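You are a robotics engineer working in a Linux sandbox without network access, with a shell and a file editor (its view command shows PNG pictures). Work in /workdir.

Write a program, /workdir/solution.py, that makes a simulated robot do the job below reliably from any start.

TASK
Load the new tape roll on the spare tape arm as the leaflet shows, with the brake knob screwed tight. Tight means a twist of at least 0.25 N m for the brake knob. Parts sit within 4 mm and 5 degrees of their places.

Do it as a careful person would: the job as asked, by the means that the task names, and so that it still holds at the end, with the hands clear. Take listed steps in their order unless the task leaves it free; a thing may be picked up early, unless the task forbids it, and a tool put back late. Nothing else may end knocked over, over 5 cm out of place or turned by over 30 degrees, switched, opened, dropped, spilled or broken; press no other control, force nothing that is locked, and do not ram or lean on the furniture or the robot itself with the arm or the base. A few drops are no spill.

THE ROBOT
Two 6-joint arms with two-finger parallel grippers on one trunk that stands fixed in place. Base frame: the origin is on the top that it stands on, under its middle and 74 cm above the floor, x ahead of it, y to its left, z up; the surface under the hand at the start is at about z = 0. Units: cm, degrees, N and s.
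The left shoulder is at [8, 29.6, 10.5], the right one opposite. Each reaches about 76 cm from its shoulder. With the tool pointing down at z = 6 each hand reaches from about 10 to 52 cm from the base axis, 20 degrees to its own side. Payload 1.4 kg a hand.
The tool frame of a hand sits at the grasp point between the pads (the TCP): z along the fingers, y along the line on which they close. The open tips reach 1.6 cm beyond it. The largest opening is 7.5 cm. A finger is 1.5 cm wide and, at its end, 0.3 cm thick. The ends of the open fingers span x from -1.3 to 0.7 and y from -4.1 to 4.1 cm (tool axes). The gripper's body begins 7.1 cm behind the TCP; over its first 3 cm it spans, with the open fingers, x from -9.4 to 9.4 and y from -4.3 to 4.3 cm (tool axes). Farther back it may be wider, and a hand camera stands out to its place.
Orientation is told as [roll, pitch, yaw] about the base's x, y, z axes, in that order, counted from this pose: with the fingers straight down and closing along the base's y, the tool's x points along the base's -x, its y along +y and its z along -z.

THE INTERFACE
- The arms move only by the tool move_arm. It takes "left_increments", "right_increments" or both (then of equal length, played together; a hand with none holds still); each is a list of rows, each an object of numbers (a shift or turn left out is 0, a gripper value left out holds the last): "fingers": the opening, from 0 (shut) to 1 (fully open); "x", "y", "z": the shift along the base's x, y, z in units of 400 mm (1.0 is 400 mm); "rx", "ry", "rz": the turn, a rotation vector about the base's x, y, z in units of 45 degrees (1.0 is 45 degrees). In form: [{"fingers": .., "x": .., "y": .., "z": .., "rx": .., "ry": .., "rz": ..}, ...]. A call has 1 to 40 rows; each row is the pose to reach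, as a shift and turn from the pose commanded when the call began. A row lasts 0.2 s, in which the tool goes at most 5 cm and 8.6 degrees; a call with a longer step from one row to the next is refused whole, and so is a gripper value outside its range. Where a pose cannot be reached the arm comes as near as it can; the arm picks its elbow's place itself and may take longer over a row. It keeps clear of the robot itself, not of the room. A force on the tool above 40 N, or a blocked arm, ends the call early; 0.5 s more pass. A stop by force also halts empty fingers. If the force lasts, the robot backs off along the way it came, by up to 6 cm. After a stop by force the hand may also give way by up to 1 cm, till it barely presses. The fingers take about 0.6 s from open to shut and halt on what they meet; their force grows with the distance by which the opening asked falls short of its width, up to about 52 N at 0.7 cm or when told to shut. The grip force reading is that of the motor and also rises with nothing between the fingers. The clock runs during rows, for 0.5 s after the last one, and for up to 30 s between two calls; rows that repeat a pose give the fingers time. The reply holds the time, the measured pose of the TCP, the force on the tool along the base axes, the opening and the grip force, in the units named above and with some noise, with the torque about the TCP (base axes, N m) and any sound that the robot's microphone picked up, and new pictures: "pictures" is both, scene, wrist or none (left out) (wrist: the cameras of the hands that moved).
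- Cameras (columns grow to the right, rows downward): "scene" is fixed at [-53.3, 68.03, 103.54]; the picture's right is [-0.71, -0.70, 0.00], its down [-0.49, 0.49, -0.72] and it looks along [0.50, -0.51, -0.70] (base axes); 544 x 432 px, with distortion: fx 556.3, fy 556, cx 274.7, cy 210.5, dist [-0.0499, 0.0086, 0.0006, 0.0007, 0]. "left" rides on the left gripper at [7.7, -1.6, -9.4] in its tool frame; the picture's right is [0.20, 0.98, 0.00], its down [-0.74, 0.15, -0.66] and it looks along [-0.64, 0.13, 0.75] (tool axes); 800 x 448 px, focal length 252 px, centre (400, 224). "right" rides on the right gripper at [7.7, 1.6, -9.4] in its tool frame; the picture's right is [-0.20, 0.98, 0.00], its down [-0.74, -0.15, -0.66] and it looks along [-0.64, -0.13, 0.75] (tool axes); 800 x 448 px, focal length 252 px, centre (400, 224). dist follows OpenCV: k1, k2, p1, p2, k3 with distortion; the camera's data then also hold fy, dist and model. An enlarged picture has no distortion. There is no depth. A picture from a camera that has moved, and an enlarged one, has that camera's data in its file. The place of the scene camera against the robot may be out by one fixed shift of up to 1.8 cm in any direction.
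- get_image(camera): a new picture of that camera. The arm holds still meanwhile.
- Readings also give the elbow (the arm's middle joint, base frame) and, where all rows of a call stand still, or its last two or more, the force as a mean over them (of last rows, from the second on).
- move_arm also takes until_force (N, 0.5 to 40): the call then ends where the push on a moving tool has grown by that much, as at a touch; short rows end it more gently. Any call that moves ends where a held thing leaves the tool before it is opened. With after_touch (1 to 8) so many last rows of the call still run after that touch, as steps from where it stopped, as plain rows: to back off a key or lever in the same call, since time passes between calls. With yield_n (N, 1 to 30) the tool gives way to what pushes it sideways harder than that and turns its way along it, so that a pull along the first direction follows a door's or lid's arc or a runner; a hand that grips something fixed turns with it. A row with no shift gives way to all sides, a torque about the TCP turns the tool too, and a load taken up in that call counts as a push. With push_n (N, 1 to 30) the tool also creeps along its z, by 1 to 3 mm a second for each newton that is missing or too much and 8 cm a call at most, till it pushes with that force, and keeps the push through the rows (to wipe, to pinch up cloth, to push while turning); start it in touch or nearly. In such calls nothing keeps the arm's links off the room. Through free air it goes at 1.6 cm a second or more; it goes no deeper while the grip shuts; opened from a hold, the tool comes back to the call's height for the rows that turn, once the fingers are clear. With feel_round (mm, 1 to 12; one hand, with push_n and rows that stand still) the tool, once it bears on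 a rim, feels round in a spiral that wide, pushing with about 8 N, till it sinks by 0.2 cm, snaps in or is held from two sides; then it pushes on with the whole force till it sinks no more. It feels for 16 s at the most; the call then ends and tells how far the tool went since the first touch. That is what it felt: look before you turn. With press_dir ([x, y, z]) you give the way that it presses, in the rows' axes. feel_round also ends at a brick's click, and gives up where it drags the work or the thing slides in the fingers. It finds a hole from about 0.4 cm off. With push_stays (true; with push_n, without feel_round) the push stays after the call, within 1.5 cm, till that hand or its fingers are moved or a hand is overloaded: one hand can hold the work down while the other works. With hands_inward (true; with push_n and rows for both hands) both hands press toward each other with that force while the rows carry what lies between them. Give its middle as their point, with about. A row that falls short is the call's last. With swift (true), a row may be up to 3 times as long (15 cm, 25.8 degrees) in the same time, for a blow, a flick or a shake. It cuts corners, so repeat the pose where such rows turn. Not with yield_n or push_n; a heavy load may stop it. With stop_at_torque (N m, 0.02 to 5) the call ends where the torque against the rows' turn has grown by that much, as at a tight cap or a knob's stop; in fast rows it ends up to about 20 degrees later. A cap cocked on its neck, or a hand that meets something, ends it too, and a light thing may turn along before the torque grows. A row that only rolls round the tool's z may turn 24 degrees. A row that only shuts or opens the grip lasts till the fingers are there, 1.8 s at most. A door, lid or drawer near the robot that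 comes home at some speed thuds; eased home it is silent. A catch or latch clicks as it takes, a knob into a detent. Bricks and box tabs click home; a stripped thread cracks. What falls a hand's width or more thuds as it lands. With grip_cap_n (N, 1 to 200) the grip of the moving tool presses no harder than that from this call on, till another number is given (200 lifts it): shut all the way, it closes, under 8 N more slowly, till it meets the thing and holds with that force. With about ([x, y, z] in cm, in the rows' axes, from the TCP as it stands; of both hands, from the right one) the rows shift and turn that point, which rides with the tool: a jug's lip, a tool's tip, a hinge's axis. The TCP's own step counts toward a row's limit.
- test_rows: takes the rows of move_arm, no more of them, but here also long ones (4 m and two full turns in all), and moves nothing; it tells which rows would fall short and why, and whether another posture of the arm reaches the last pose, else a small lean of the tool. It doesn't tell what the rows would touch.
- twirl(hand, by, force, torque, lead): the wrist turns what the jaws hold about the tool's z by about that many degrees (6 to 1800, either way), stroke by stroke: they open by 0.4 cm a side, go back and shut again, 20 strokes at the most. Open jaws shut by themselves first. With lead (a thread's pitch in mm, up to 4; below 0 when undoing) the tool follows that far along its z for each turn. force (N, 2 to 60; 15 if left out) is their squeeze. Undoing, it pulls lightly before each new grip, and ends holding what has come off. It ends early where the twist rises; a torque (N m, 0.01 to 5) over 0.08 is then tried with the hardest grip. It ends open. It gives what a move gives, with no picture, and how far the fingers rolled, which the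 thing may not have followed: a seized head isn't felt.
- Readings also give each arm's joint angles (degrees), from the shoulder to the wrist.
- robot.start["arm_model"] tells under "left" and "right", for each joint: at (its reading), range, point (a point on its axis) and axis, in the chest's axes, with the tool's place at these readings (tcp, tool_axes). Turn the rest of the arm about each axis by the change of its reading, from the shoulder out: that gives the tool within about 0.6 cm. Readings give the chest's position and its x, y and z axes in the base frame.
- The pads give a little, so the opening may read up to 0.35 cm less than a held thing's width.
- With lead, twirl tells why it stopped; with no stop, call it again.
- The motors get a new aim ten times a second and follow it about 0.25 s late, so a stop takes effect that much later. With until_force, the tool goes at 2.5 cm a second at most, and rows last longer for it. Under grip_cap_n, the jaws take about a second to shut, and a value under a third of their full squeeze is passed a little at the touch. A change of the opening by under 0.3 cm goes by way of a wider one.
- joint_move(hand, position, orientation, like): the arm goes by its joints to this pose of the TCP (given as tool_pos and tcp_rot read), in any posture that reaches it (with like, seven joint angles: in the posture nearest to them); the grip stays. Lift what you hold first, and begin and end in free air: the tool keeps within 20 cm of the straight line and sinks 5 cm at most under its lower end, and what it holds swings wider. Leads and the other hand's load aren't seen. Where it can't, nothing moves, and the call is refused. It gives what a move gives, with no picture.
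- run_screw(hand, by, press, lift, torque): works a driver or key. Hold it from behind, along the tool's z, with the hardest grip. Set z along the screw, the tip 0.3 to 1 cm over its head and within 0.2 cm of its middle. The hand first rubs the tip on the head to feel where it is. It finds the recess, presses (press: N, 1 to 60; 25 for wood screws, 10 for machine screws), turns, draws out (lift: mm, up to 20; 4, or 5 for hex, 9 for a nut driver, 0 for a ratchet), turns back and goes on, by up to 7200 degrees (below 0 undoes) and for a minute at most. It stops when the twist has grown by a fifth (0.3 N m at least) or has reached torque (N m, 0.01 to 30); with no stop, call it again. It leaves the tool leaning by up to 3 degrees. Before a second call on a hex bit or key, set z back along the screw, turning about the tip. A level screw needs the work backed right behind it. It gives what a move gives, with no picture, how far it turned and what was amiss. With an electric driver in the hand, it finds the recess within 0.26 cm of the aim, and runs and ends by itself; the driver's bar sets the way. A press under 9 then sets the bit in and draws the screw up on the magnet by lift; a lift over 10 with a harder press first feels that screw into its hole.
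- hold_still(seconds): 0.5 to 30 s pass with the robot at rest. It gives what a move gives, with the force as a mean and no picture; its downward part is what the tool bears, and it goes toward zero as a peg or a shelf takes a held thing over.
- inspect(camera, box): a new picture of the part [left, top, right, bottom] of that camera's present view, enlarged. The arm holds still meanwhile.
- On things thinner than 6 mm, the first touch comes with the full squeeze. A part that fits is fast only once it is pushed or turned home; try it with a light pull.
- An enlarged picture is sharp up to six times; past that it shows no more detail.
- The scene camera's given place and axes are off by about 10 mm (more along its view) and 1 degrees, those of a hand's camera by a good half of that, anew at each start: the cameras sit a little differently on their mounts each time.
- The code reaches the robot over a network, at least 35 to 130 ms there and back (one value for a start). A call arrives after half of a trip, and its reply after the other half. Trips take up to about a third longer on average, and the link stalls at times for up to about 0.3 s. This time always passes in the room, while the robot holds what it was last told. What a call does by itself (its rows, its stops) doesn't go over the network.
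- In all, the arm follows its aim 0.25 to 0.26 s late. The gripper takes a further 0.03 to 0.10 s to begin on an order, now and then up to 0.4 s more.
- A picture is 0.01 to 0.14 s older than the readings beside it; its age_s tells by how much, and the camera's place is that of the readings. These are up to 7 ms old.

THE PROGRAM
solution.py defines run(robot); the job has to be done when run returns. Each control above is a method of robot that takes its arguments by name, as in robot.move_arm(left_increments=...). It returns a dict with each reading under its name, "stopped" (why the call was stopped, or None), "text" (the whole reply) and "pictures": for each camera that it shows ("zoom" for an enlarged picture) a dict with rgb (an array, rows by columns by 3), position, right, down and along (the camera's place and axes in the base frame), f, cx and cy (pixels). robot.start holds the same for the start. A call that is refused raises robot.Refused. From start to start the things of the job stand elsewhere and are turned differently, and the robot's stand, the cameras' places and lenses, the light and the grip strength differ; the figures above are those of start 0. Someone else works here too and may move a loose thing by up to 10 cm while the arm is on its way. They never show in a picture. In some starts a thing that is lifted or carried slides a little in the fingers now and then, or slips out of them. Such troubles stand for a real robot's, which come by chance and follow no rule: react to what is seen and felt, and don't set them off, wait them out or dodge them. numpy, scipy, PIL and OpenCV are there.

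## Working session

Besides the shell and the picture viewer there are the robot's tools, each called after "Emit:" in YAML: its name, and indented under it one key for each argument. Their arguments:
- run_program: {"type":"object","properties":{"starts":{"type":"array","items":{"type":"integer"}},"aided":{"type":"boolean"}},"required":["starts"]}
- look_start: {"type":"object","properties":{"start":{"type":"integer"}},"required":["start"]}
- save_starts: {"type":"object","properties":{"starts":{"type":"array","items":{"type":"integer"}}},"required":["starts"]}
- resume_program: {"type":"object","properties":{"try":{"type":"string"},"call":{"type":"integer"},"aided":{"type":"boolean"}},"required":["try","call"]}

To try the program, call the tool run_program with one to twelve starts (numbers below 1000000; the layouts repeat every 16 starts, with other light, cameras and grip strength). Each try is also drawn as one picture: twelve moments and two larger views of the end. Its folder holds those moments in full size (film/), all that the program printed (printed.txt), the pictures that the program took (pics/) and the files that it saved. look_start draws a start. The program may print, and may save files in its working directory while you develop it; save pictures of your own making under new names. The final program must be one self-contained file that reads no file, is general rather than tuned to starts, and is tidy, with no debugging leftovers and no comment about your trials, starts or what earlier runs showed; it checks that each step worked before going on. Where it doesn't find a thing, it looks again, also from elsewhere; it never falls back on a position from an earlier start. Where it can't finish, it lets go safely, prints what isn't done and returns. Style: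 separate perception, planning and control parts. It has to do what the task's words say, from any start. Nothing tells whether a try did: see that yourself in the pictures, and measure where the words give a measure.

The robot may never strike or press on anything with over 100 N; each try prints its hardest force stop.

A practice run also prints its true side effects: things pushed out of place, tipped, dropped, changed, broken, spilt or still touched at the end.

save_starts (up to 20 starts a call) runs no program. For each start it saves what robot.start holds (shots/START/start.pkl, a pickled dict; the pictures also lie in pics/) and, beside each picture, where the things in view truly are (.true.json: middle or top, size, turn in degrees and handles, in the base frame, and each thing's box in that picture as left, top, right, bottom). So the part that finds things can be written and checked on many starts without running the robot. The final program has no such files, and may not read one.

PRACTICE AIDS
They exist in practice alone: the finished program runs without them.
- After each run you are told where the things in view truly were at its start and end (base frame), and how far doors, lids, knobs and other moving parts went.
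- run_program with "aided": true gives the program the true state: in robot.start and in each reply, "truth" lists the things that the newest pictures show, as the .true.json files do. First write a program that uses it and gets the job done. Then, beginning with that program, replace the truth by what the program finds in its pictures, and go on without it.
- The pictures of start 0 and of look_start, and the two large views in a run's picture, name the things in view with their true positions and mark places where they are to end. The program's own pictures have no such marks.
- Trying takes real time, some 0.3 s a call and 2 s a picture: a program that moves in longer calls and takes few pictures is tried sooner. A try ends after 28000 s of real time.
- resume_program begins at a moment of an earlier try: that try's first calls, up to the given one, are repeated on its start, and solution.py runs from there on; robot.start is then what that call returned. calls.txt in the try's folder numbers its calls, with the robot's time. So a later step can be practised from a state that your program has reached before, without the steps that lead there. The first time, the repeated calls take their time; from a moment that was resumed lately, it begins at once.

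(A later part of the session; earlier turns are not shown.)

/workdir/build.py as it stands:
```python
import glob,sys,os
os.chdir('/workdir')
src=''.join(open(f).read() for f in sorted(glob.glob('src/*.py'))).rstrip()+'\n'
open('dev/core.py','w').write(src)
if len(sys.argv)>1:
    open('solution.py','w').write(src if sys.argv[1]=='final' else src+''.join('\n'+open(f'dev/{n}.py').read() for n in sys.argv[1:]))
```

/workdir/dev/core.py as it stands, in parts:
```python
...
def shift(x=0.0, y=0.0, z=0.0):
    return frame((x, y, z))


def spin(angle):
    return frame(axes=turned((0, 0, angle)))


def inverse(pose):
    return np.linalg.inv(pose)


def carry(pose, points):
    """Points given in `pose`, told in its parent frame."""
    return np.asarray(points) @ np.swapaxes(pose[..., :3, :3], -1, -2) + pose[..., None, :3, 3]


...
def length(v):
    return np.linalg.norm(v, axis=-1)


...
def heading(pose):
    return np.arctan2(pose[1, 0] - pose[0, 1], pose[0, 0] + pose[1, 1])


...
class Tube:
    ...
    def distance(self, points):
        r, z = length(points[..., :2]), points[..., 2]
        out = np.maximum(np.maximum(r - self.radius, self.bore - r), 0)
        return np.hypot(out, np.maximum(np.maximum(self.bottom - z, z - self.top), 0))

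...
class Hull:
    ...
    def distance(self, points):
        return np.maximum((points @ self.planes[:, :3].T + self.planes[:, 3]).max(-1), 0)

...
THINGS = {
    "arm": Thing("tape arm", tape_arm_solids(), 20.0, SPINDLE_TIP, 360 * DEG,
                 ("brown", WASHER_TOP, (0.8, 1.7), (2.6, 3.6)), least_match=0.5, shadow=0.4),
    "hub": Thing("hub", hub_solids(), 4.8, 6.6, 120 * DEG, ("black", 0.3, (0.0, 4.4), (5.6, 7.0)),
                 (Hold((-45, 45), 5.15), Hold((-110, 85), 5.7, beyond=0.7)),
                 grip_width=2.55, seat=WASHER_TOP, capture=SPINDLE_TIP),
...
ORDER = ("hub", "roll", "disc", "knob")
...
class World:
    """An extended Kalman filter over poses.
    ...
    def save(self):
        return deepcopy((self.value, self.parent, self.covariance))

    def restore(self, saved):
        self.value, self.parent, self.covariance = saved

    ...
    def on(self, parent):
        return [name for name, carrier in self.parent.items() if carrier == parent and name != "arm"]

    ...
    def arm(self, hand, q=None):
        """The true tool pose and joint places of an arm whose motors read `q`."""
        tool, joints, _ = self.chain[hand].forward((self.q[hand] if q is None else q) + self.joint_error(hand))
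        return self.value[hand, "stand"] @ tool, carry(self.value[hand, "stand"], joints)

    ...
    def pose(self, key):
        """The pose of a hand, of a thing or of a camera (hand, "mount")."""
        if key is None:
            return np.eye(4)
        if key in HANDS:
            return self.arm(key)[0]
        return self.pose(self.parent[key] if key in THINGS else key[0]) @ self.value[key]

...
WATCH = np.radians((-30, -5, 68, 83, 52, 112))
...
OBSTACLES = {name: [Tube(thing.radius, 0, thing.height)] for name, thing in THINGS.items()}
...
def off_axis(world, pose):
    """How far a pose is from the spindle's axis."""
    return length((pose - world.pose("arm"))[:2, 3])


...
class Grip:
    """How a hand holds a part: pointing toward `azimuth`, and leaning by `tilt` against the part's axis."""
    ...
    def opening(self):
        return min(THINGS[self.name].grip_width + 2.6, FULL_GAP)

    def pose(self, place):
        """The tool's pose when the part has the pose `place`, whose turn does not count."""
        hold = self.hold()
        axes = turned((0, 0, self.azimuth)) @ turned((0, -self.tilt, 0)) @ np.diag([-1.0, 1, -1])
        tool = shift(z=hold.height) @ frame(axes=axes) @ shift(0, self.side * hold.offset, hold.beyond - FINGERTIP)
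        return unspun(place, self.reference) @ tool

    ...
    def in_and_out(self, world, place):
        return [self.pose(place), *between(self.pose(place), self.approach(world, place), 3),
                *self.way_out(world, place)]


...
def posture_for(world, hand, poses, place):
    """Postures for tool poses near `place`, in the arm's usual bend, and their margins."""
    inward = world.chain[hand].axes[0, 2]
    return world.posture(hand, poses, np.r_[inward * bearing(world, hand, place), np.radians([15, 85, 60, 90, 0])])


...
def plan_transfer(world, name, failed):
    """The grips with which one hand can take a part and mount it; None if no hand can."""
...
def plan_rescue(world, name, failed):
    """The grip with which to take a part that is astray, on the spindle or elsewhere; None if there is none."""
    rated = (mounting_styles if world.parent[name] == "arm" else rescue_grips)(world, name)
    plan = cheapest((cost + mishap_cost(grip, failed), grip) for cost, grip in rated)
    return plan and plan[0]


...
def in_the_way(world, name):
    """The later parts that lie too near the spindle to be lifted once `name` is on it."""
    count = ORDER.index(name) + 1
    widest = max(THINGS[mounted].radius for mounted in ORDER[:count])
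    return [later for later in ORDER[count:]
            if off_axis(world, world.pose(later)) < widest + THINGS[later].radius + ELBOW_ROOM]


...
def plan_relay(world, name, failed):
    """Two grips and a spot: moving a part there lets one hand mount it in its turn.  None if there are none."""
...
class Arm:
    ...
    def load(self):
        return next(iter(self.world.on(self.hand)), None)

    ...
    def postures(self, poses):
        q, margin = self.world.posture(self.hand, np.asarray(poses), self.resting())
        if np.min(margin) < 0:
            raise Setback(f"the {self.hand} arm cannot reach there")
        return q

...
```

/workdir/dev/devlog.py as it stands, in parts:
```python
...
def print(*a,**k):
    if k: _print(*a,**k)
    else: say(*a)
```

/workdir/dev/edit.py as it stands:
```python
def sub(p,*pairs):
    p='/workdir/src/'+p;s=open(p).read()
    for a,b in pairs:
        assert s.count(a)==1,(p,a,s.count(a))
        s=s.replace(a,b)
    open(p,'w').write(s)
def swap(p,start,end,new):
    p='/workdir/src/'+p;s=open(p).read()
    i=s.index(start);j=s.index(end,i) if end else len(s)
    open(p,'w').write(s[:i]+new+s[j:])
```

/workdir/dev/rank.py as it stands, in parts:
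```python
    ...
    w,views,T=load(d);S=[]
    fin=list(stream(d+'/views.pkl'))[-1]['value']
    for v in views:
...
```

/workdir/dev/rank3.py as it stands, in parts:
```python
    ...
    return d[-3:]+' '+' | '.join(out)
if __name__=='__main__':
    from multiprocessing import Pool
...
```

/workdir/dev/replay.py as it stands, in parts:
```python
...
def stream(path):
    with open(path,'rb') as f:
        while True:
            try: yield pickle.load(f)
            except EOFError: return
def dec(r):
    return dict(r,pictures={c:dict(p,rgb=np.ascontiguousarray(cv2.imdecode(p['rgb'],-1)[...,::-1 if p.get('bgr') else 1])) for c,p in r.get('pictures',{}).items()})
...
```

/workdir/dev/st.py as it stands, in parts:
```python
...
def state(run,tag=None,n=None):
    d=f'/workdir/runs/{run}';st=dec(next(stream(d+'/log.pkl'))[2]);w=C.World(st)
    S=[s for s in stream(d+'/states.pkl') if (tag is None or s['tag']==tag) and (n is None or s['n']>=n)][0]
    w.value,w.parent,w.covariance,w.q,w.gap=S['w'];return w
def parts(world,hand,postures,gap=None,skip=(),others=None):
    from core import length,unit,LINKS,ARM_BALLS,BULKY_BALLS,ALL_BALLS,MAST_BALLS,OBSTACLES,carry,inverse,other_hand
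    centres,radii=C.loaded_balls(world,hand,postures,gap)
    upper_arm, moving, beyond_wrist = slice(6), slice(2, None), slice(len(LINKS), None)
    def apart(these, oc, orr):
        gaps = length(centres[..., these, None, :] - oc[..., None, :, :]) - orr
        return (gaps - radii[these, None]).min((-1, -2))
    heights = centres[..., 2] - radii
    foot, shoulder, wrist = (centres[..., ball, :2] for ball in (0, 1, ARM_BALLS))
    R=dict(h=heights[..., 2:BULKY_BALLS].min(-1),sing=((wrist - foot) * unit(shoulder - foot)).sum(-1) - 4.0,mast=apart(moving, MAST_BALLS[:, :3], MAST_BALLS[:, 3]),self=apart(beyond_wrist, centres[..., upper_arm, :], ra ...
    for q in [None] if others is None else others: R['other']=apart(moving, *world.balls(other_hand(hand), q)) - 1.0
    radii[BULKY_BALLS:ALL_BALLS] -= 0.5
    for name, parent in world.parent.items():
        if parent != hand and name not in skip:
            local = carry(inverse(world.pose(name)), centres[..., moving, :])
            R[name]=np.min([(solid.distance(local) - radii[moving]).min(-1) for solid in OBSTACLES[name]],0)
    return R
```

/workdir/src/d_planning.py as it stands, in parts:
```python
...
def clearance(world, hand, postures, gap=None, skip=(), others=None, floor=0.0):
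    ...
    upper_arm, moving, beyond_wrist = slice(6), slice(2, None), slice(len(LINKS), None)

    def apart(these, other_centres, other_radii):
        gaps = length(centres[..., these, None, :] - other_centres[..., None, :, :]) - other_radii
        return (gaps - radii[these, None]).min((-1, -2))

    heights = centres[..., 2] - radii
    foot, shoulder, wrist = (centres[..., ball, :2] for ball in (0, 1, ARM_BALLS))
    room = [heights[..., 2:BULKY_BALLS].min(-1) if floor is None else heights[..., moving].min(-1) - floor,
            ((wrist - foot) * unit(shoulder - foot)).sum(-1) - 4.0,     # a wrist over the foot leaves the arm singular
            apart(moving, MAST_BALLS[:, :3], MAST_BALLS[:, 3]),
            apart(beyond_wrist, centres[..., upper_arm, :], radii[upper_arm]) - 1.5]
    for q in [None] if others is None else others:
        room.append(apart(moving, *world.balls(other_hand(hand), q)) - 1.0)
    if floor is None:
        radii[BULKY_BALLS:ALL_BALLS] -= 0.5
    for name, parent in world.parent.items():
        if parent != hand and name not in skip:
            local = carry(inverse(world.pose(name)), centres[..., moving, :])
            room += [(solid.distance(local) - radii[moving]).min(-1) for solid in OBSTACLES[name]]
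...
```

Emit:
run_program:
  starts: [107]

```text
start 107: the program ran to its end; ended at 47 s after 507 calls; force stops 0; side effects: none; picture: runs/041_start107/film.png
truly, at the start (base frame, cm): ribbed roll hub middle [18.2, -36.4, 3.3], turned -109.0 degrees; new sealer tape roll middle [25.1, 16.8, 2.4], turned -83.0 degrees; keeper disc middle [23.9, -60.0, 1.0], turned -99.0 degrees; brake knob middle [23.2, -4.9, 1.2], turned 34.0 degrees; leaflet middle [49.0, 9.8, 13.3], turned -85.0 degrees
truly, at the end (base frame, cm): ribbed roll hub middle [18.2, -36.4, 3.3], turned -109.0 degrees; new sealer tape roll middle [25.1, 16.8, 2.4], turned -83.0 degrees; keeper disc middle [23.9, -60.0, 1.0], turned -99.0 degrees; brake knob middle [23.2, -4.9, 1.2], turned 34.0 degrees; leaflet middle [49.0, 9.8, 13.3], turned -85.0 degrees
```

```bash
cd /workdir/dev && cat > t3.py <<'EOF'
import pickle,numpy as np,collections,re
np.set_printoptions(precision=1,suppress=True,linewidth=200)
O=pickle.load(open('/workdir/runs/041_start107/probe.pkl','rb'))
print(collections.Counter(re.sub(r'[\d.]+','N',t)[:200] for _,_,t in O).most_common(6))
bad=np.array(['body' in t for _,_,t in O]);m=np.array([G.min() for _,G,_ in O])
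for lo in np.arange(-3,4,.5):
    s=(m>=lo)&(m<lo+.5);print(lo,s.sum(),bad[s].sum())
for q,G,t in sorted(O,key=lambda o:-o[1].min()):
    if 'body' in t and G.min()>0: print(np.degrees(q),round(G.min(),1),np.unravel_index(G.argmin(),G.shape),t[-110:].replace('\n',' '))
EOF
python t3.py | cut -c1-260 | head -90
```

```text
[('every row is in reach', 250), ("right hand would fall short: row N, N (row N: the arm would meet the robot's body; short by N cm and N degrees; no clear posture reaches the last pose from here)", 58), ("right hand would fall short: row N (row N: the arm wou
-3.0 53 48
-2.5 56 48
-2.0 42 31
-1.5 40 35
-1.0 39 27
-0.5 46 26
0.0 35 10
0.5 36 11
1.0 36 3
1.5 25 4
2.0 31 3
2.5 26 3
3.0 18 1
3.5 17 0
[ 74.2 -22.3 144.8  54.8  99.3  74.1] 3.1 (np.int64(30), np.int64(1)) aches the last pose from here; it does with the tool turned by [-15.0, 0.0, -3.0] degrees about the base axes)
[-84.  -22.2 145.1  54.7  95.4  65.7] 2.8 (np.int64(30), np.int64(1)) eaches the last pose from here; it does with the tool turned by [13.0, 8.0, -2.0] degrees about the base axes)
[ 88.3 -20.1 143.7  60.8 108.4 103.4] 2.8 (np.int64(32), np.int64(1)) aches the last pose from here; it does with the tool turned by [-14.0, 4.0, -5.0] degrees about the base axes)
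[ 72.5  -4.  140.3  60.8 101.9 -33.7] 2.6 (np.int64(12), np.int64(1)) aches the last pose from here; it does with the tool turned by [-4.0, 13.0, -5.0] degrees about the base axes)
[ 78.6 -30.7 149.3  51.8  76.5 -54.3] 2.1 (np.int64(2), np.int64(1)) uld meet the robot's body; short by 3.4 cm and 17.0 degrees; no clear posture reaches the last pose from here)
[ 60.7 -11.2 136.1  67.7  80.8  35.5] 2.0 (np.int64(30), np.int64(1)) ould meet the robot's body; short by 2.3 cm and 3.0 degrees; no clear posture reaches the last pose from here)
[120.6 -11.7 144.1  58.  102.5 -49.6] 2.0 (np.int64(20), np.int64(1)) uld meet the robot's body; short by 2.5 cm and 16.0 degrees; no clear posture reaches the last pose from here)
[-65.9 -22.8 139.2  63.7  90.2 -63.3] 1.9 (np.int64(20), np.int64(1)) eaches the last pose from here; it does with the tool turned by [30.0, -1.0, 0.0] degrees about the base axes)
[105.5 -26.4 147.   57.7  78.4 -81.5] 1.8 (np.int64(20), np.int64(1)) uld meet the robot's body; short by 2.5 cm and 14.0 degrees; no clear posture reaches the last pose from here)
[117.2   4.4 114.7  85.3  94.8 -10.3] 1.7 (np.int64(12), np.int64(3)) eaches the last pose from here; it does with the tool turned by [8.0, -11.0, 6.0] degrees about the base axes)
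[ 98.7 -26.8 140.5  62.9  83.7 -61.3] 1.5 (np.int64(20), np.int64(1)) uld meet the robot's body; short by 3.2 cm and 19.0 degrees; no clear posture reaches the last pose from here)
[ 54.  -13.4 134.4  72.6  82.4  28.8] 1.5 (np.int64(28), np.int64(1)) aches the last pose from here; it does with the tool turned by [-13.0, -6.0, 4.0] degrees about the base axes)
[ 88.  -36.1 145.3  60.8  68.4 -64.4] 1.1 (np.int64(20), np.int64(1)) uld meet the robot's body; short by 2.8 cm and 15.0 degrees; no clear posture reaches the last pose from here)
[ 69.8 -26.9 137.9  68.1  90.9  42.8] 1.1 (np.int64(30), np.int64(1)) aches the last pose from here; it does with the tool turned by [-13.0, -7.0, 0.0] degrees about the base axes)
[ 97.9 -27.1 138.   68.6  88.7 -67.7] 0.9 (np.int64(20), np.int64(1)) eaches the last pose from here; it does with the tool turned by [-15.0, 4.0, 0.0] degrees about the base axes)
[ 96.4 -30.  142.2  63.7  86.5 -40.7] 0.9 (np.int64(20), np.int64(1)) ould meet the robot's body; short by 1.7 cm and 9.0 degrees; no clear posture reaches the last pose from here)
[-104.4   -1.5  129.    75.7   82.3   17.3] 0.9 (np.int64(12), np.int64(2)) aches the last pose from here; it does with the tool turned by [15.0, 23.0, 12.0] degrees about the base axes)
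[111.3 -28.7 149.3  61.6 117.1  94.9] 0.9 (np.int64(30), np.int64(1)) ould meet the robot's body; short by 2.9 cm and 5.0 degrees; no clear posture reaches the last pose from here)
[108.4 -32.2 139.8  67.   84.9 -42.7] 0.8 (np.int64(20), np.int64(1)) eaches the last pose from here; it does with the tool turned by [-13.0, 7.0, 2.0] degrees about the base axes)
[ 98.7   9.7 127.3  65.5  88.5   3.7] 0.7 (np.int64(12), np.int64(2)) aches the last pose from here; it does with the tool turned by [10.0, 11.0, -4.0] degrees about the base axes)
[113.  -24.4 139.9  75.7 127.3 108.2] 0.7 (np.int64(30), np.int64(1)) hes the last pose from here; it does with the tool turned by [-20.0, 18.0, -13.0] degrees about the base axes)
[ 47.7 -26.9 149.1  58.8  87.2  70.8] 0.6 (np.int64(30), np.int64(1)) ould meet the robot's body; short by 2.6 cm and 3.0 degrees; no clear posture reaches the last pose from here)
[ 22.4   0.9 136.8  63.1  98.4 -21. ] 0.6 (np.int64(12), np.int64(1)) aches the last pose from here; it does with the tool turned by [-11.0, 11.0, 0.0] degrees about the base axes)
[ 99.6 -34.2 143.9  60.4  99.6  43.5] 0.6 (np.int64(12), np.int64(1)) ould meet the robot's body; short by 2.4 cm and 5.0 degrees; no clear posture reaches the last pose from here)
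[ 65.2 -30.2 149.2  60.2  84.7 -81.7] 0.5 (np.int64(20), np.int64(1)) eaches the last pose from here; it does with the tool turned by [-6.0, 29.0, 2.0] degrees about the base axes)
[ 71.4 -34.7 140.9  67.5  70.2 -72.1] 0.4 (np.int64(20), np.int64(1)) aches the last pose from here; it does with the tool turned by [-28.0, -6.0, 8.0] degrees about the base axes)
[ 17.  -40.8 149.2  62.1  56.  -73.3] 0.3 (np.int64(2), np.int64(1)) ches the last pose from here; it does with the tool turned by [-10.0, -9.0, -6.0] degrees about the base axes)
[102.  -48.5 137.4  75.4  78.2 -35.9] 0.3 (np.int64(12), np.int64(2)) ches the last pose from here; it does with the tool turned by [-10.0, -11.0, 0.0] degrees about the base axes)
[-31.8 -31.7 149.5  60.2 101.9  80.4] 0.2 (np.int64(30), np.int64(1)) eaches the last pose from here; it does with the tool turned by [6.0, 14.0, -3.0] degrees about the base axes)
[ 71.7  -5.7 140.   61.3  97.4 -24.7] 0.2 (np.int64(12), np.int64(1)) uld meet the robot's body; short by 2.3 cm and 14.0 degrees; no clear posture reaches the last pose from here)
[-41.7 -21.7 146.2  57.7  91.5 -35.6] 0.2 (np.int64(12), np.int64(1)) ould meet the robot's body; short by 2.2 cm and 2.0 degrees; another posture of the arm reaches the last pose)
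[-62.3 -25.4 137.1  67.3  89.5 -24.4] 0.2 (np.int64(12), np.int64(1)) reaches the last pose from here; it does with the tool turned by [9.0, 12.0, 0.0] degrees about the base axes)
[-55.9 -36.  145.3  64.6 114.6  75.5] 0.1 (np.int64(30), np.int64(1)) uld meet the robot's body; short by 2.0 cm and 11.0 degrees; no clear posture reaches the last pose from here)
[-93.9 -43.7 145.8  66.3  61.5 -66.7] 0.0 (np.int64(20), np.int64(1)) reaches the last pose from here; it does with the tool turned by [6.0, 14.0, 0.0] degrees about the base axes)
[-54.5 -32.2 150.1  61.4  95.5  83.1] 0.0 (np.int64(31), np.int64(1)) eaches the last pose from here; it does with the tool turned by [1.0, 15.0, -1.0] degrees about the base axes)
```

```bash
cd /workdir/dev && ls; ls ../runs | sed -n '80,400p' | tr '\n' ' '; sed -n 1,60p mstat.py
```

```text
__pycache__
ba.py
base.py
bench.py
core.py
cover.py
devlog.py
dims.py
drops.py
dropset.py
edit.py
errfit.py
errfit2.py
errmodel.py
exp1_body.py
exp2_body.py
fal.py
feel.py
fing.py
fing2.py
measure.py
measure2.py
mock.py
mock1.py
mstat.py
probe.py
rank.py
rank2.py
rank3.py
raw.py
refit.py
replay.py
resume.py
resume0.py
settip.sh
show.sh
st.py
surv.py
t1.py
t2.py
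t3.py
t_cal.py
t_det.py
t_fallen.py
t_fing.py
t_plan.py
tip.py
vcat.py
viz.py
wig.py
025_start106 025_start107 025_start108 025_start109 025_start110 025_start111 026_start105 026_start107 027_start107 028_start112 028_start113 028_start114 028_start115 028_start116 028_start117 028_start118 028_start119 028_start120 028_start121 028_start122 028_start123 029_start105 029_start112 029_start115 030_start105 030_start112 030_start115 031_start105 031_start112 031_start115 031_start120 032_start105 032_start112 032_start115 032_start116 032_start117 033_start124 033_start125 033_start126 033_start127 033_start128 034_start129 034_start130 034_start131 034_start132 034_start133 034_start134 034_start135 034_start136 034_start137 034_start138 034_start139 034_start155 035_start200 035_start201 035_start202 035_start203 035_start204 035_start205 035_start206 035_start207 035_start208 035_start209 035_start210 035_start211 036_start204 036_start300 036_start301 036_start302 036_start303 036_start304 036_start305 036_start306 036_start307 036_start308 036_start309 036_start310 037_start311 037_start312 037_start313 037_start314 037_start315 037_start316 037_start317 037_start318 037_start319 037_start320 037_start321 037_start322 038_start323 038_start324 038_start325 038_start326 038_start327 038_start328 038_start329 038_start330 038_start331 038_start332 038_start333 038_start334 039_start335 039_start336 039_start337 039_start338 039_start339 039_start340 039_start341 039_start342 039_start343 039_start344 039_start345 039_start346 040_start105 040_start107 040_start117 040_start202 040_start204 040_start208 040_start211 040_start310 040_start316 040_start321 040_start322 040_start334 041_start107 import glob,re,sys,collections
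rows=collections.defaultdict(list)
for d in sorted(sum((glob.glob(f'/workdir/runs/{p}*') for p in sys.argv[1:]),[])):
    try: L=open(d+'/detail.txt').read().split('\n')
    except FileNotFoundError: continue
    cur=None
    for i,l in enumerate(L):
        m=re.search(r'> mount  <(\w+)',l)
        if m: cur=[m[1],[],d[-11:]];rows[m[1]].append(cur)
        if cur and '< line_up' in l:
            v=[float(x) for x in re.search(r'@\w+ \[([^\]]*)\]',l)[1].split()];miss=(v[0]**2+v[1]**2)**.5
            j=next(k for k in range(i,len(L)) if '< lower' in L[k] or 'X lower' in L[k])
            cur[1].append(f"{miss:.2f}/{sum('> study_load' in x for x in L[i:j])}")
        if re.search(r'[<X] mount',l): cur=None
for k,v in rows.items(): print(k,len(v),' | '.join(','.join(c[1]) for c in v))
```

```bash
cd /workdir/dev && cat > reach.py <<'EOF'
from st import *
import glob
DEG=C.DEG
def world(start):
    d=glob.glob(f'/workdir/runs/03[6-9]_start{start}')[0]
    st=dec(next(stream(d+'/log.pkl'))[2]);w=C.World(st);v=list(stream(d+'/views.pkl'))[-1]
    w.value,w.parent,w.gap=v['value'],v['parent'],v['gap'];w.q={h:C.WATCH.copy() for h in C.HANDS};return w
def feasible(w,name):
    if C.plan_transfer(w,name,[]): return 'T'
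    if C.plan_relay(w,name,[]): return 'R'
    if C.plan_rescue(w,name,[]): return 'S'
    return 'X'
def one(start):
    w=world(start);rnd=np.random.default_rng(start);out=[];base=w.save()
    for name in C.ORDER:
        res=''
        for k in range(int(sys.argv[1])):
            w.restore(pickle.loads(pickle.dumps(base)))
            for e in C.ORDER[:C.ORDER.index(name)]: w.parent[e],w.value[e]='arm',C.shift(z=C.THINGS[e].seat)@C.spin(rnd.uniform(0,6.3))
            r,a=rnd.uniform(5,10),rnd.uniform(0,6.3);P=C.shift(r*np.cos(a),r*np.sin(a))@w.value[name];w.value[name]=P
            p=np.r_[P[:2,3],1.0][None];R=C.THINGS[name].radius
            gaps=[s.distance(C.carry(C.inverse(w.pose(o)),p))[0]-R for o in ['arm',*w.on(None)] if o!=name for s in C.OBSTACLES[o]]
            gaps+=[C.length(p[0,:2]-f)-R-5 for f in ((6,29.6),(6,-29.6),(-2,0))]
            if min(gaps)<0.3 or C.off_axis(w,P)<R+ (8.1 if name in('disc','knob') else 0): continue
            f=feasible(w,name)
            if f in 'XS' and name=='roll' and (b:=C.in_the_way(w,'hub')): f='b'
            res+=f
            if f in 'XS': out.append((name,f,P[:2,3].round(1),round(C.off_axis(w,P),1)))
        out.append(f'{name}:{res}')
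    return start%16,w.pose('arm')[:2,3].round(),out
if __name__=='__main__':
    from multiprocessing import Pool
    for l in Pool(2).imap(one,[304,305,306,307,308,309,310,311,312,313,314,315,300,301,302,303]):
        print(l[0],l[1],*[o for o in l[2] if isinstance(o,str)],flush=True)
        for o in l[2]:
            if not isinstance(o,str): print('      ',*o)
EOF
time OMP_NUM_THREADS=1 timeout 570 python reach.py 12
```

```text
0 [21.  1.] hub:TTTTTTTTTTTT roll:TTTTTTTTT disc:TTTTTTTTTRTT knob:TTTTTTTT
1 [ 32. -21.] hub:TRTXTTTTTT roll:TTTTTTTTTTT disc:TTTTTTTTTTTT knob:TTTTTTTT
       hub X [ 15.6 -32.6] 20.2
2 [25. 15.] hub:TTTTTTTTTTT roll:TTTTTTTTTTTT disc:TTTTTTTTTT knob:TTTTTTTTTTTT
3 [32. 10.] hub:TTTTTTTTTTTT roll:TTTT disc:TTTTTTTTT knob:TTTTTTTTTTTT
4 [31.  0.] hub:TTTTTTTT roll:TTTTTTTTTTTT disc:TTTTTTTTTTTT knob:TTTTTTT
5 [ 31. -10.] hub:TTTTTTT roll:TTTTTTTTTTT disc:TTTTTTTTTTTT knob:TT
6 [30.  1.] hub:TTTTTTTTTTT roll:TTTTTTTTTTT disc:TTTRTTTTTTTT knob:TTTTTTTT
7 [ 32. -19.] hub:TTTTTTTT roll:TTTTTTTT disc:TTTTTTTTTTTT knob:TXTTTSST
       knob X [ 20.8 -23.5] 11.5
       knob S [ 19.7 -25.9] 13.6
       knob S [ 20.3 -26.2] 13.2
8 [24. -5.] hub:TTTTTTTTTTT roll:TTTTTTTTTTT disc:RTTTTTTR knob:TTTTTTTTTTTT
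9 [29.  1.] hub:TTTTTTTTT roll:TTTTTTTTTTTT disc:TTTTTTTTTTTT knob:TTTTTTTTTTT
10 [32. 11.] hub:TTTTTTTTTT roll:TTTTTTTTTTTT disc:TTTTTTTTTTTT knob:TTTTTTTTT
11 [ 21. -20.] hub:TTTTRTTTTTX roll:TTTTTTTTTTT disc:TTTTTTTTTTTT knob:TTTTTTTTTTT
       hub X [  9.2 -39.8] 22.8
12 [31. 20.] hub:TTTTTTTTTTT roll:TTTTTTTTTTTT disc:TTTTTTT knob:TTSTTTTTS
       knob S [17.2 32.6] 18.5
       knob S [16.6 32.7] 19.1
13 [ 29. -10.] hub:TTTTXTT roll:TTTTTTTTTTT disc:TTTTTTTTTTTT knob:TTTTTTTTTTT
       hub X [ 16.7 -29.6] 23.2
14 [ 30. -15.] hub:TTTTTTTTTTTT roll:TTTTTTTTTTTT disc:TTTTTTTTTTTT knob:TTTTTT
15 [33. -1.] hub:TTTTTTTTT roll:TTTTTTTTTTTT disc:TTTTTTTRTTTT knob:TTTTTTTTTT
real	3m33.264s
user	6m51.356s
sys	0m6.115s
```

```bash
cd /workdir && cat > tmp/s.py <<'EOF'
import sys; sys.path.insert(0,'/workdir/dev')
from edit import *
sub('d_planning.py',
("""    room = [heights[..., 2:BULKY""","""    foot_corner = np.clip(np.abs(postures[..., 0]) / (35 * DEG), 0.3, 1.5)     # a turned arm comes over the foot's plate
    room = [heights[..., 2:BULKY"""),
("radii[upper_arm]) - 1.5]","radii[upper_arm]) - foot_corner]"))
EOF
python tmp/s.py; python build.py devlog; cd dev; cat > t4.py <<'EOF'
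from reach import *
w=state('040_start107','rescue')
print(feasible(w,'hub'),C.plan_relay(w,'hub',[]))
for s,n,p in ((305,'hub',(15.6,-32.6)),(311,'knob',(20.8,-23.5)),(311,'knob',(19.7,-25.9)),(315,'hub',(9.2,-39.8)),(300,'knob',(17.2,32.6)),(301,'hub',(16.7,-29.6))):
    w=world(s)
    for e in C.ORDER[:C.ORDER.index(n)]: w.parent[e],w.value[e]='arm',C.shift(z=C.THINGS[e].seat)
    w.value[n]=C.shift(*p);print(s,n,p,feasible(w,n),w.arm('right')[1][0],w.arm('left')[1][0])
EOF
OMP_NUM_THREADS=1 python t4.py
```

```text
R (Grip(name='hub', hand='right', tilt=0.08726646259971647, side=1, azimuth=np.float64(-0.7237046692028934), reference=array([[1., 0., 0., 0.],
       [0., 1., 0., 0.],
       [0., 0., 1., 0.],
       [0., 0., 0., 1.]])), Grip(name='hub', hand='right', tilt=0.08726646259971647, side=1, azimuth=np.float64(0.030502005437794355), reference=array([[1., 0., 0., 0.],
       [0., 1., 0., 0.],
       [0., 0., 1., 0.],
       [0., 0., 0., 1.]])), array([[  1.,   0.,   0.,  23.],
       [  0.,   1.,   0., -39.],
       [  0.,   0.,   1.,   0.],
       [  0.,   0.,   0.,   1.]]))
305 hub (15.6, -32.6) X [  4.45 -30.27   6.99] [ 7.16 29.99  7.14]
311 knob (20.8, -23.5) X [  5.78 -29.46   6.9 ] [ 5.   31.2   7.73]
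311 knob (19.7, -25.9) R [  5.78 -29.46   6.9 ] [ 5.   31.2   7.73]
315 hub (9.2, -39.8) X [  5.71 -30.15   6.4 ] [ 4.61 30.43  7.11]
300 knob (17.2, 32.6) S [  6.59 -29.38   6.47] [ 4.96 30.55  6.83]
301 hub (16.7, -29.6) S [  5.44 -29.65   6.53] [ 4.96 30.45  7.22]
```

```bash
cd /workdir/dev && sed -i 's/radii\[upper_arm\]) - 1.5)/radii[upper_arm]) - np.clip(np.abs(postures[...,0])\/(35*C.DEG),.3,1.5))/' st.py && cat > t5.py <<'EOF'
from reach import *
for s,n,p in ((305,'hub',(15.6,-32.6)),(315,'hub',(9.2,-39.8))):
  w=world(s);w.value[n]=C.shift(*p);place=w.pose(n);print(s,w.pose('arm')[:2,3],C.heading(w.pose('arm'))/DEG)
  for hand in C.HANDS:
   rows=[]
   for tilt in range(-45,85,5):
    for az in range(0,360,15):
        g=C.Grip('hub',hand,tilt*DEG,1,az*DEG)
        poses=np.array(g.in_and_out(w,place));q,m=C.posture_for(w,hand,poses,place)
        if m.min()>-10*DEG:
            RR=parts(w,hand,q,g.opening(),['hub'],[C.WATCH]);R={k:v.min() for k,v in RR.items()}
            k=min(R,key=R.get);rows.append((min(R[k]-.8,m.min()/DEG-3),tilt,az,k,R[k],m.min()/DEG,np.degrees(q[0]).round(),RR[k]))
   rows.sort(key=lambda b:-b[0])
   for b in rows[:6]: print(hand,b[1],'az',b[2],b[3],'%.1f'%b[4],'margin %.1f'%b[5],b[6],b[7])
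EOF
OMP_NUM_THREADS=1 python t5.py
```

```text
305 [ 31.83 -20.59] -0.12777037690434725
left 50 az 240 other 0.1 margin 2.7 [ 76.  60.  37.  40.  59. -30.] [0.09 1.24 2.4  3.59 0.22 3.78]
left 55 az 255 other -0.4 margin 40.9 [ 77.  48.  66.  13.  69. -14.] [-0.36  0.63  1.74  2.92 -0.05  3.09]
left 55 az 240 knob -0.4 margin 24.6 [ 75.  55.  51.  26.  56. -27.] [-0.38  0.99  2.36  4.01  2.62  5.95]
left 50 az 255 other -0.6 margin 28.8 [ 78.  52.  55.  24.  71. -16.] [-0.62  0.26  1.22  2.22 -0.11  2.44]
left 45 az 255 other -0.6 margin 14.5 [ 78.  56.  45.  36.  73. -17.] [-0.64  0.18  1.1   2.02 -0.06  2.25]
left 65 az 270 other -1.1 margin 63.5 [ 80.  41.  86. -14.  83.  -1.] [-1.13  0.19  1.48  3.25 -0.83  3.22]
right 5 az 30 self -0.0 margin 2.0 [ -4. -32. 142.  72.  87. -33.] [-0.    0.87  1.05  1.28  1.3   1.59]
right 10 az 30 self -0.3 margin 2.4 [ -8. -37. 143.  71.  83. -37.] [-0.27  0.28  0.51  0.73  0.98  1.19]
right 15 az 30 self -0.6 margin 2.2 [-13. -42. 145.  71.  79. -41.] [-0.56 -0.41 -0.18 -0.06  0.57  0.63]
right 10 az 300 self -0.3 margin 1.5 [-16. -37. 143.  72.  96.  45.] [-0.29 -0.18  0.13  0.41  0.51  0.93]
right 5 az 300 self 0.0 margin 1.4 [-21. -33. 142.  72.  92.  40.] [0.03 0.2  0.45 0.75 0.67 1.09]
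right 0 az 315 self -0.9 margin 1.5 [-21. -26. 139.  72.  89.  25.] [-0.88 -0.56 -0.13  0.51 -0.06  1.59]
315 [ 20.6  -19.97] -0.09699899550049167
left 70 az 240 other -4.8 margin 11.5 [ 78.  68.  38.  10.  50. -17.] [-4.66 -4.24 -3.27 -1.28 -4.79 -1.27]
left 75 az 240 other -5.0 margin 25.0 [ 77.  65.  48.  -3.  48. -13.] [-4.54 -4.24 -2.87 -0.48 -5.   -0.76]
left 80 az 240 other -5.1 margin 33.0 [ 77.  65.  55. -16.  47.  -9.] [-4.76 -4.21 -2.48  0.01 -5.1  -0.52]
left 75 az 315 other -5.5 margin 1.8 [ 96.  73.  31.  11. 138.  18.] [-5.53 -5.36 -4.28 -2.97 -5.45 -2.02]
left 80 az 315 mast -5.9 margin 18.8 [ 96.  70.  42.  -4. 140.  13.] [-2.1  -2.85 -3.88 -5.89 -1.91 -5.77]
left 75 az 255 other -6.2 margin 41.0 [ 81.  58.  63. -14.  66.  -7.] [-6.22 -6.   -5.12 -2.4  -6.18 -2.8 ]
right -10 az 240 self -0.5 margin 1.4 [-90. -21. 137.  72.  87.  29.] [-0.53 -0.35 -0.11  0.02 -0.52  0.21]
right -5 az 240 self -1.0 margin 2.3 [-87. -26. 138.  72.  89.  32.] [-0.99 -0.79 -0.52 -0.39 -0.72 -0.12]
right -10 az 345 self -0.7 margin 1.2 [-46. -21. 137.  72.  97. -32.] [-0.69 -0.46 -0.15  0.03 -0.55  0.25]
right -5 az 345 self -1.2 margin 2.1 [-50. -26. 139.  72.  94. -36.] [-1.23 -0.96 -0.63 -0.46 -0.83 -0.17]
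right 5 az 330 self -1.3 margin 4.3 [-61. -35. 141.  70.  89. -32.] [-1.28 -1.08 -0.92 -0.77 -0.65 -0.41]
right 0 az 330 self -1.4 margin 3.6 [-57. -30. 139.  70.  92. -29.] [-1.42 -1.13 -0.6  -0.35 -0.53 -0.03]
```

Emit:
run_program:
  starts: [107,155,347,348,349,350,351,352,353,354,355,356]
  aided: true

```text
start 107: the program ran to its end; ended at 846 s after 417 calls; force stops 0; side effects: none; picture: runs/042_start107/film.png
truly, at the start (base frame, cm): ribbed roll hub middle [18.2, -36.4, 3.3], turned -109.0 degrees; new sealer tape roll middle [25.1, 16.8, 2.4], turned -83.0 degrees; keeper disc middle [23.9, -60.0, 1.0], turned -99.0 degrees; brake knob middle [23.2, -4.9, 1.2], turned 34.0 degrees; leaflet middle [49.0, 9.8, 13.3], turned -85.0 degrees
truly, at the end (base frame, cm): ribbed roll hub middle [21.0, -20.0, 6.4], turned 50.0 degrees; new sealer tape roll middle [21.0, -20.0, 5.9], turned -85.0 degrees; keeper disc middle [21.0, -20.0, 9.3], turned 85.0 degrees; brake knob middle [21.0, -20.0, 11.4], turned 4.0 degrees; leaflet middle [49.0, 9.8, 13.3], turned -85.0 degrees
[124] Setback: something has been moved.
[140] Setback: the keeper disc slipped out of the fingers.
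[417] Done: all four parts are in their places, and the brake knob took 0.58 N m.

start 155: the program ran to its end; ended at 793 s after 354 calls; force stops 0; side effects: none; picture: runs/042_start155/film.png
truly, at the start (base frame, cm): ribbed roll hub middle [18.2, -36.4, 3.3], turned -109.0 degrees; new sealer tape roll middle [25.1, 16.8, 2.4], turned -83.0 degrees; keeper disc middle [23.9, -60.0, 1.0], turned -99.0 degrees; brake knob middle [23.2, -4.9, 1.2], turned 34.0 degrees; leaflet middle [49.0, 9.8, 13.3], turned -85.0 degrees
truly, at the end (base frame, cm): ribbed roll hub middle [21.0, -20.0, 6.4], turned 79.0 degrees; new sealer tape roll middle [21.0, -20.1, 5.9], turned -104.0 degrees; keeper disc middle [20.9, -20.0, 9.3], turned -50.0 degrees; brake knob middle [21.0, -20.0, 11.4], turned 4.0 degrees; leaflet middle [49.0, 9.8, 13.3], turned -85.0 degrees
[34] Setback: something has been moved.
[354] Done: all four parts are in their places, and the brake knob took 0.65 N m.

start 347: the program ran to its end; ended at 828 s after 396 calls; force stops 0; side effects: none; picture: runs/042_start347/film.png
truly, at the start (base frame, cm): ribbed roll hub middle [18.2, -36.4, 3.3], turned -109.0 degrees; new sealer tape roll middle [25.1, 16.8, 2.4], turned -83.0 degrees; keeper disc middle [23.9, -60.0, 1.0], turned -99.0 degrees; brake knob middle [23.2, -4.9, 1.2], turned 34.0 degrees; leaflet middle [49.0, 9.8, 13.3], turned -85.0 degrees
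truly, at the end (base frame, cm): ribbed roll hub middle [21.0, -20.0, 6.4], turned 14.0 degrees; new sealer tape roll middle [21.0, -20.0, 5.9], turned -148.0 degrees; keeper disc middle [20.9, -20.0, 9.3], turned -50.0 degrees; brake knob middle [21.0, -20.0, 11.4], turned 0.0 degrees; leaflet middle [49.0, 9.8, 13.3], turned -85.0 degrees
[396] Done: all four parts are in their places, and the brake knob took 0.56 N m.

start 348: the program ran to its end; ended at 1585 s after 1050 calls; force stops 0; side effects: none; picture: runs/042_start348/film.png
truly, at the start (base frame, cm): ribbed roll hub middle [22.8, -4.9, 3.3], turned -91.0 degrees; new sealer tape roll middle [22.2, 46.6, 2.4], turned -138.0 degrees; keeper disc middle [17.9, 10.4, 1.0], turned -48.0 degrees; brake knob middle [24.1, 26.9, 1.2], turned 166.0 degrees; leaflet middle [55.6, 53.9, 13.3], turned -108.0 degrees
truly, at the end (base frame, cm): ribbed roll hub middle [29.3, 0.6, 3.3], turned -25.0 degrees; new sealer tape roll middle [22.2, 46.6, 2.4], turned -138.0 degrees; keeper disc middle [17.9, 10.4, 1.0], turned -48.0 degrees; brake knob middle [24.1, 26.9, 1.2], turned 166.0 degrees; leaflet middle [55.6, 53.9, 13.3], turned -108.0 degrees
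[182] Setback: the hub does not go onto the spindle.
[299] Setback: the hub does not go onto the spindle.
[417] Setback: the hub does not go onto the spindle.
[601] Setback: the hub does not go onto the spindle.
[711] Setback: the hub does not go onto the spindle.
[741] Setback: the hub slipped out of the fingers.
[923] Setback: the hub does not go onto the spindle.
[1033] Setback: the hub does not go onto the spindle.
[1050] Not done: the hub is not in its place; the tape roll is not in its place; the keeper disc is not in its place; the brake knob is not in its place; the brake knob is not tight.

start 349: the program ran to its end; ended at 825 s after 396 calls; force stops 0; side effects: none; picture: runs/042_start349/film.png
truly, at the start (base frame, cm): ribbed roll hub middle [23.9, -21.1, 3.3], turned -169.0 degrees; new sealer tape roll middle [19.4, 13.7, 2.4], turned -65.0 degrees; keeper disc middle [29.1, -38.6, 1.0], turned -143.0 degrees; brake knob middle [15.6, -7.9, 1.2], turned -167.0 degrees; leaflet middle [58.8, 16.7, 13.3], turned -104.0 degrees
truly, at the end (base frame, cm): ribbed roll hub middle [31.0, -10.0, 6.4], turned -106.0 degrees; new sealer tape roll middle [31.1, -9.9, 5.9], turned -100.0 degrees; keeper disc middle [31.1, -9.9, 9.3], turned -50.0 degrees; brake knob middle [31.0, -10.0, 11.4], turned -169.0 degrees; leaflet middle [58.8, 16.7, 13.3], turned -104.0 degrees
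[41] Setback: the hub slipped out of the fingers.
[42] While clearing the hands: the left arm stopped: stopped in row 1 (left hand): the held thing left the tool; the commanded pose is now the measured one.
[396] Done: all four parts are in their places, and the brake knob took 0.54 N m.

start 350: the program ran to its end; ended at 765 s after 376 calls; force stops 0; side effects: none; picture: runs/042_start350/film.png
truly, at the start (base frame, cm): ribbed roll hub middle [30.2, -34.8, 3.3], turned -122.0 degrees; new sealer tape roll middle [32.6, 7.3, 2.4], turned -169.0 degrees; keeper disc middle [36.8, -57.1, 1.0], turned -105.0 degrees; brake knob middle [21.0, -12.1, 1.2], turned -172.0 degrees; leaflet middle [59.6, 12.5, 13.3], turned -80.0 degrees
truly, at the end (base frame, cm): new sealer tape roll middle [31.1, -15.1, 5.9], turned 170.0 degrees; keeper disc middle [31.1, -14.9, 9.3], turned -59.0 degrees; brake knob middle [31.0, -15.0, 11.4], turned 129.0 degrees; leaflet middle [59.6, 12.5, 13.3], turned -80.0 degrees
[153] Setback: something has been moved.
[376] Done: all four parts are in their places, and the brake knob took 0.51 N m.

start 351: the program ran to its end; ended at 757 s after 355 calls; force stops 0; side effects: none; picture: runs/042_start351/film.png
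truly, at the start (base frame, cm): ribbed roll hub middle [20.9, 9.8, 3.3], turned -111.0 degrees; new sealer tape roll middle [31.9, 26.7, 2.4], turned -3.0 degrees; keeper disc middle [28.3, -33.5, 1.0], turned 99.0 degrees; brake knob middle [19.7, -5.7, 1.2], turned -133.0 degrees; leaflet middle [59.8, 30.6, 13.3], turned -85.0 degrees
truly, at the end (base frame, cm): new sealer tape roll middle [31.2, 0.0, 5.9], turned -27.0 degrees; keeper disc middle [31.0, 0.0, 9.3], turned -174.0 degrees; brake knob middle [31.0, 0.0, 11.4], turned -150.0 degrees; leaflet middle [59.8, 30.6, 13.3], turned -85.0 degrees
[355] Done: all four parts are in their places, and the brake knob took 0.50 N m.

start 352: the program ran to its end; ended at 710 s after 348 calls; force stops 0; side effects: none; picture: runs/042_start352/film.png
truly, at the start (base frame, cm): ribbed roll hub middle [21.0, -14.2, 3.3], turned 172.0 degrees; new sealer tape roll middle [22.4, 35.8, 2.4], turned 163.0 degrees; keeper disc middle [23.9, -43.0, 1.0], turned 48.0 degrees; brake knob middle [28.4, 10.7, 1.2], turned 16.0 degrees; leaflet middle [49.2, 14.8, 13.3], turned -87.0 degrees
truly, at the end (base frame, cm): new sealer tape roll middle [21.1, -0.1, 5.9], turned 54.0 degrees; keeper disc middle [21.0, 0.0, 9.3], turned -169.0 degrees; brake knob middle [21.0, 0.0, 11.4], turned 35.0 degrees; leaflet middle [49.2, 14.8, 13.3], turned -87.0 degrees
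[348] Done: all four parts are in their places, and the brake knob took 0.55 N m.

start 353: the program ran to its end; ended at 759 s after 356 calls; force stops 0; side effects: none; picture: runs/042_start353/film.png
truly, at the start (base frame, cm): ribbed roll hub middle [24.5, -30.9, 3.3], turned -147.0 degrees; new sealer tape roll middle [18.1, 4.7, 2.4], turned 111.0 degrees; keeper disc middle [31.1, -52.2, 1.0], turned 60.0 degrees; brake knob middle [21.7, -18.3, 1.2], turned 89.0 degrees; leaflet middle [52.2, 10.0, 13.3], turned -79.0 degrees
truly, at the end (base frame, cm): ribbed roll hub middle [31.0, -20.0, 6.4], turned -90.0 degrees; new sealer tape roll middle [31.1, -19.9, 5.9], turned 74.0 degrees; keeper disc middle [30.9, -20.0, 9.3], turned 119.0 degrees; brake knob middle [31.0, -20.0, 11.4], turned 106.0 degrees; leaflet middle [52.2, 10.0, 13.3], turned -79.0 degrees
[356] Done: all four parts are in their places, and the brake knob took 0.62 N m.

start 354: the program ran to its end; ended at 675 s after 336 calls; force stops 0; side effects: none; picture: runs/042_start354/film.png
truly, at the start (base frame, cm): ribbed roll hub middle [30.8, -1.0, 3.3], turned 140.0 degrees; new sealer tape roll middle [29.5, 41.9, 2.4], turned -85.0 degrees; keeper disc middle [5.7, -13.7, 1.0], turned -28.0 degrees; brake knob middle [33.5, -21.7, 1.2], turned -52.0 degrees; leaflet middle [57.0, 37.4, 13.3], turned -87.0 degrees
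truly, at the end (base frame, cm): new sealer tape roll middle [26.0, 15.0, 5.9], turned -104.0 degrees; keeper disc middle [26.0, 15.0, 9.3], turned 40.0 degrees; brake knob middle [26.0, 15.0, 11.4], turned -25.0 degrees; leaflet middle [57.0, 37.4, 13.3], turned -87.0 degrees
[336] Done: all four parts are in their places, and the brake knob took 0.50 N m.

start 355: the program ran to its end; ended at 701 s after 334 calls; force stops 0; side effects: none; picture: runs/042_start355/film.png
truly, at the start (base frame, cm): ribbed roll hub middle [46.9, -30.4, 3.3], turned 31.0 degrees; new sealer tape roll middle [38.4, 24.5, 2.4], turned -43.0 degrees; keeper disc middle [12.4, 9.7, 1.0], turned 121.0 degrees; brake knob middle [20.4, -14.9, 1.2], turned -130.0 degrees; leaflet middle [63.4, 38.9, 13.3], turned -90.0 degrees
truly, at the end (base frame, cm): new sealer tape roll middle [31.0, 9.9, 5.9], turned -101.0 degrees; keeper disc middle [31.0, 9.9, 9.3], turned 97.0 degrees; brake knob middle [31.0, 10.0, 11.4], turned -131.0 degrees; leaflet middle [63.4, 38.9, 13.3], turned -90.0 degrees
[334] Done: all four parts are in their places, and the brake knob took 0.63 N m.

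start 356: the program ran to its end; ended at 774 s after 372 calls; force stops 0; side effects: none; picture: runs/042_start356/film.png
truly, at the start (base frame, cm): ribbed roll hub middle [33.3, 15.6, 3.3], turned 15.0 degrees; new sealer tape roll middle [34.4, 36.2, 2.4], turned 37.0 degrees; keeper disc middle [18.8, -18.5, 1.0], turned -4.0 degrees; brake knob middle [27.7, -6.9, 1.2], turned -25.0 degrees; leaflet middle [62.5, 18.9, 13.3], turned -93.0 degrees
truly, at the end (base frame, cm): ribbed roll hub middle [31.1, 0.0, 6.4], turned -7.0 degrees; new sealer tape roll middle [31.1, 0.0, 5.9], turned -8.0 degrees; keeper disc middle [31.0, 0.0, 9.3], turned 22.0 degrees; brake knob middle [31.0, 0.0, 11.4], turned -59.0 degrees; leaflet middle [62.5, 18.9, 13.3], turned -93.0 degrees
[372] Done: all four parts are in their places, and the brake knob took 0.64 N m.
```

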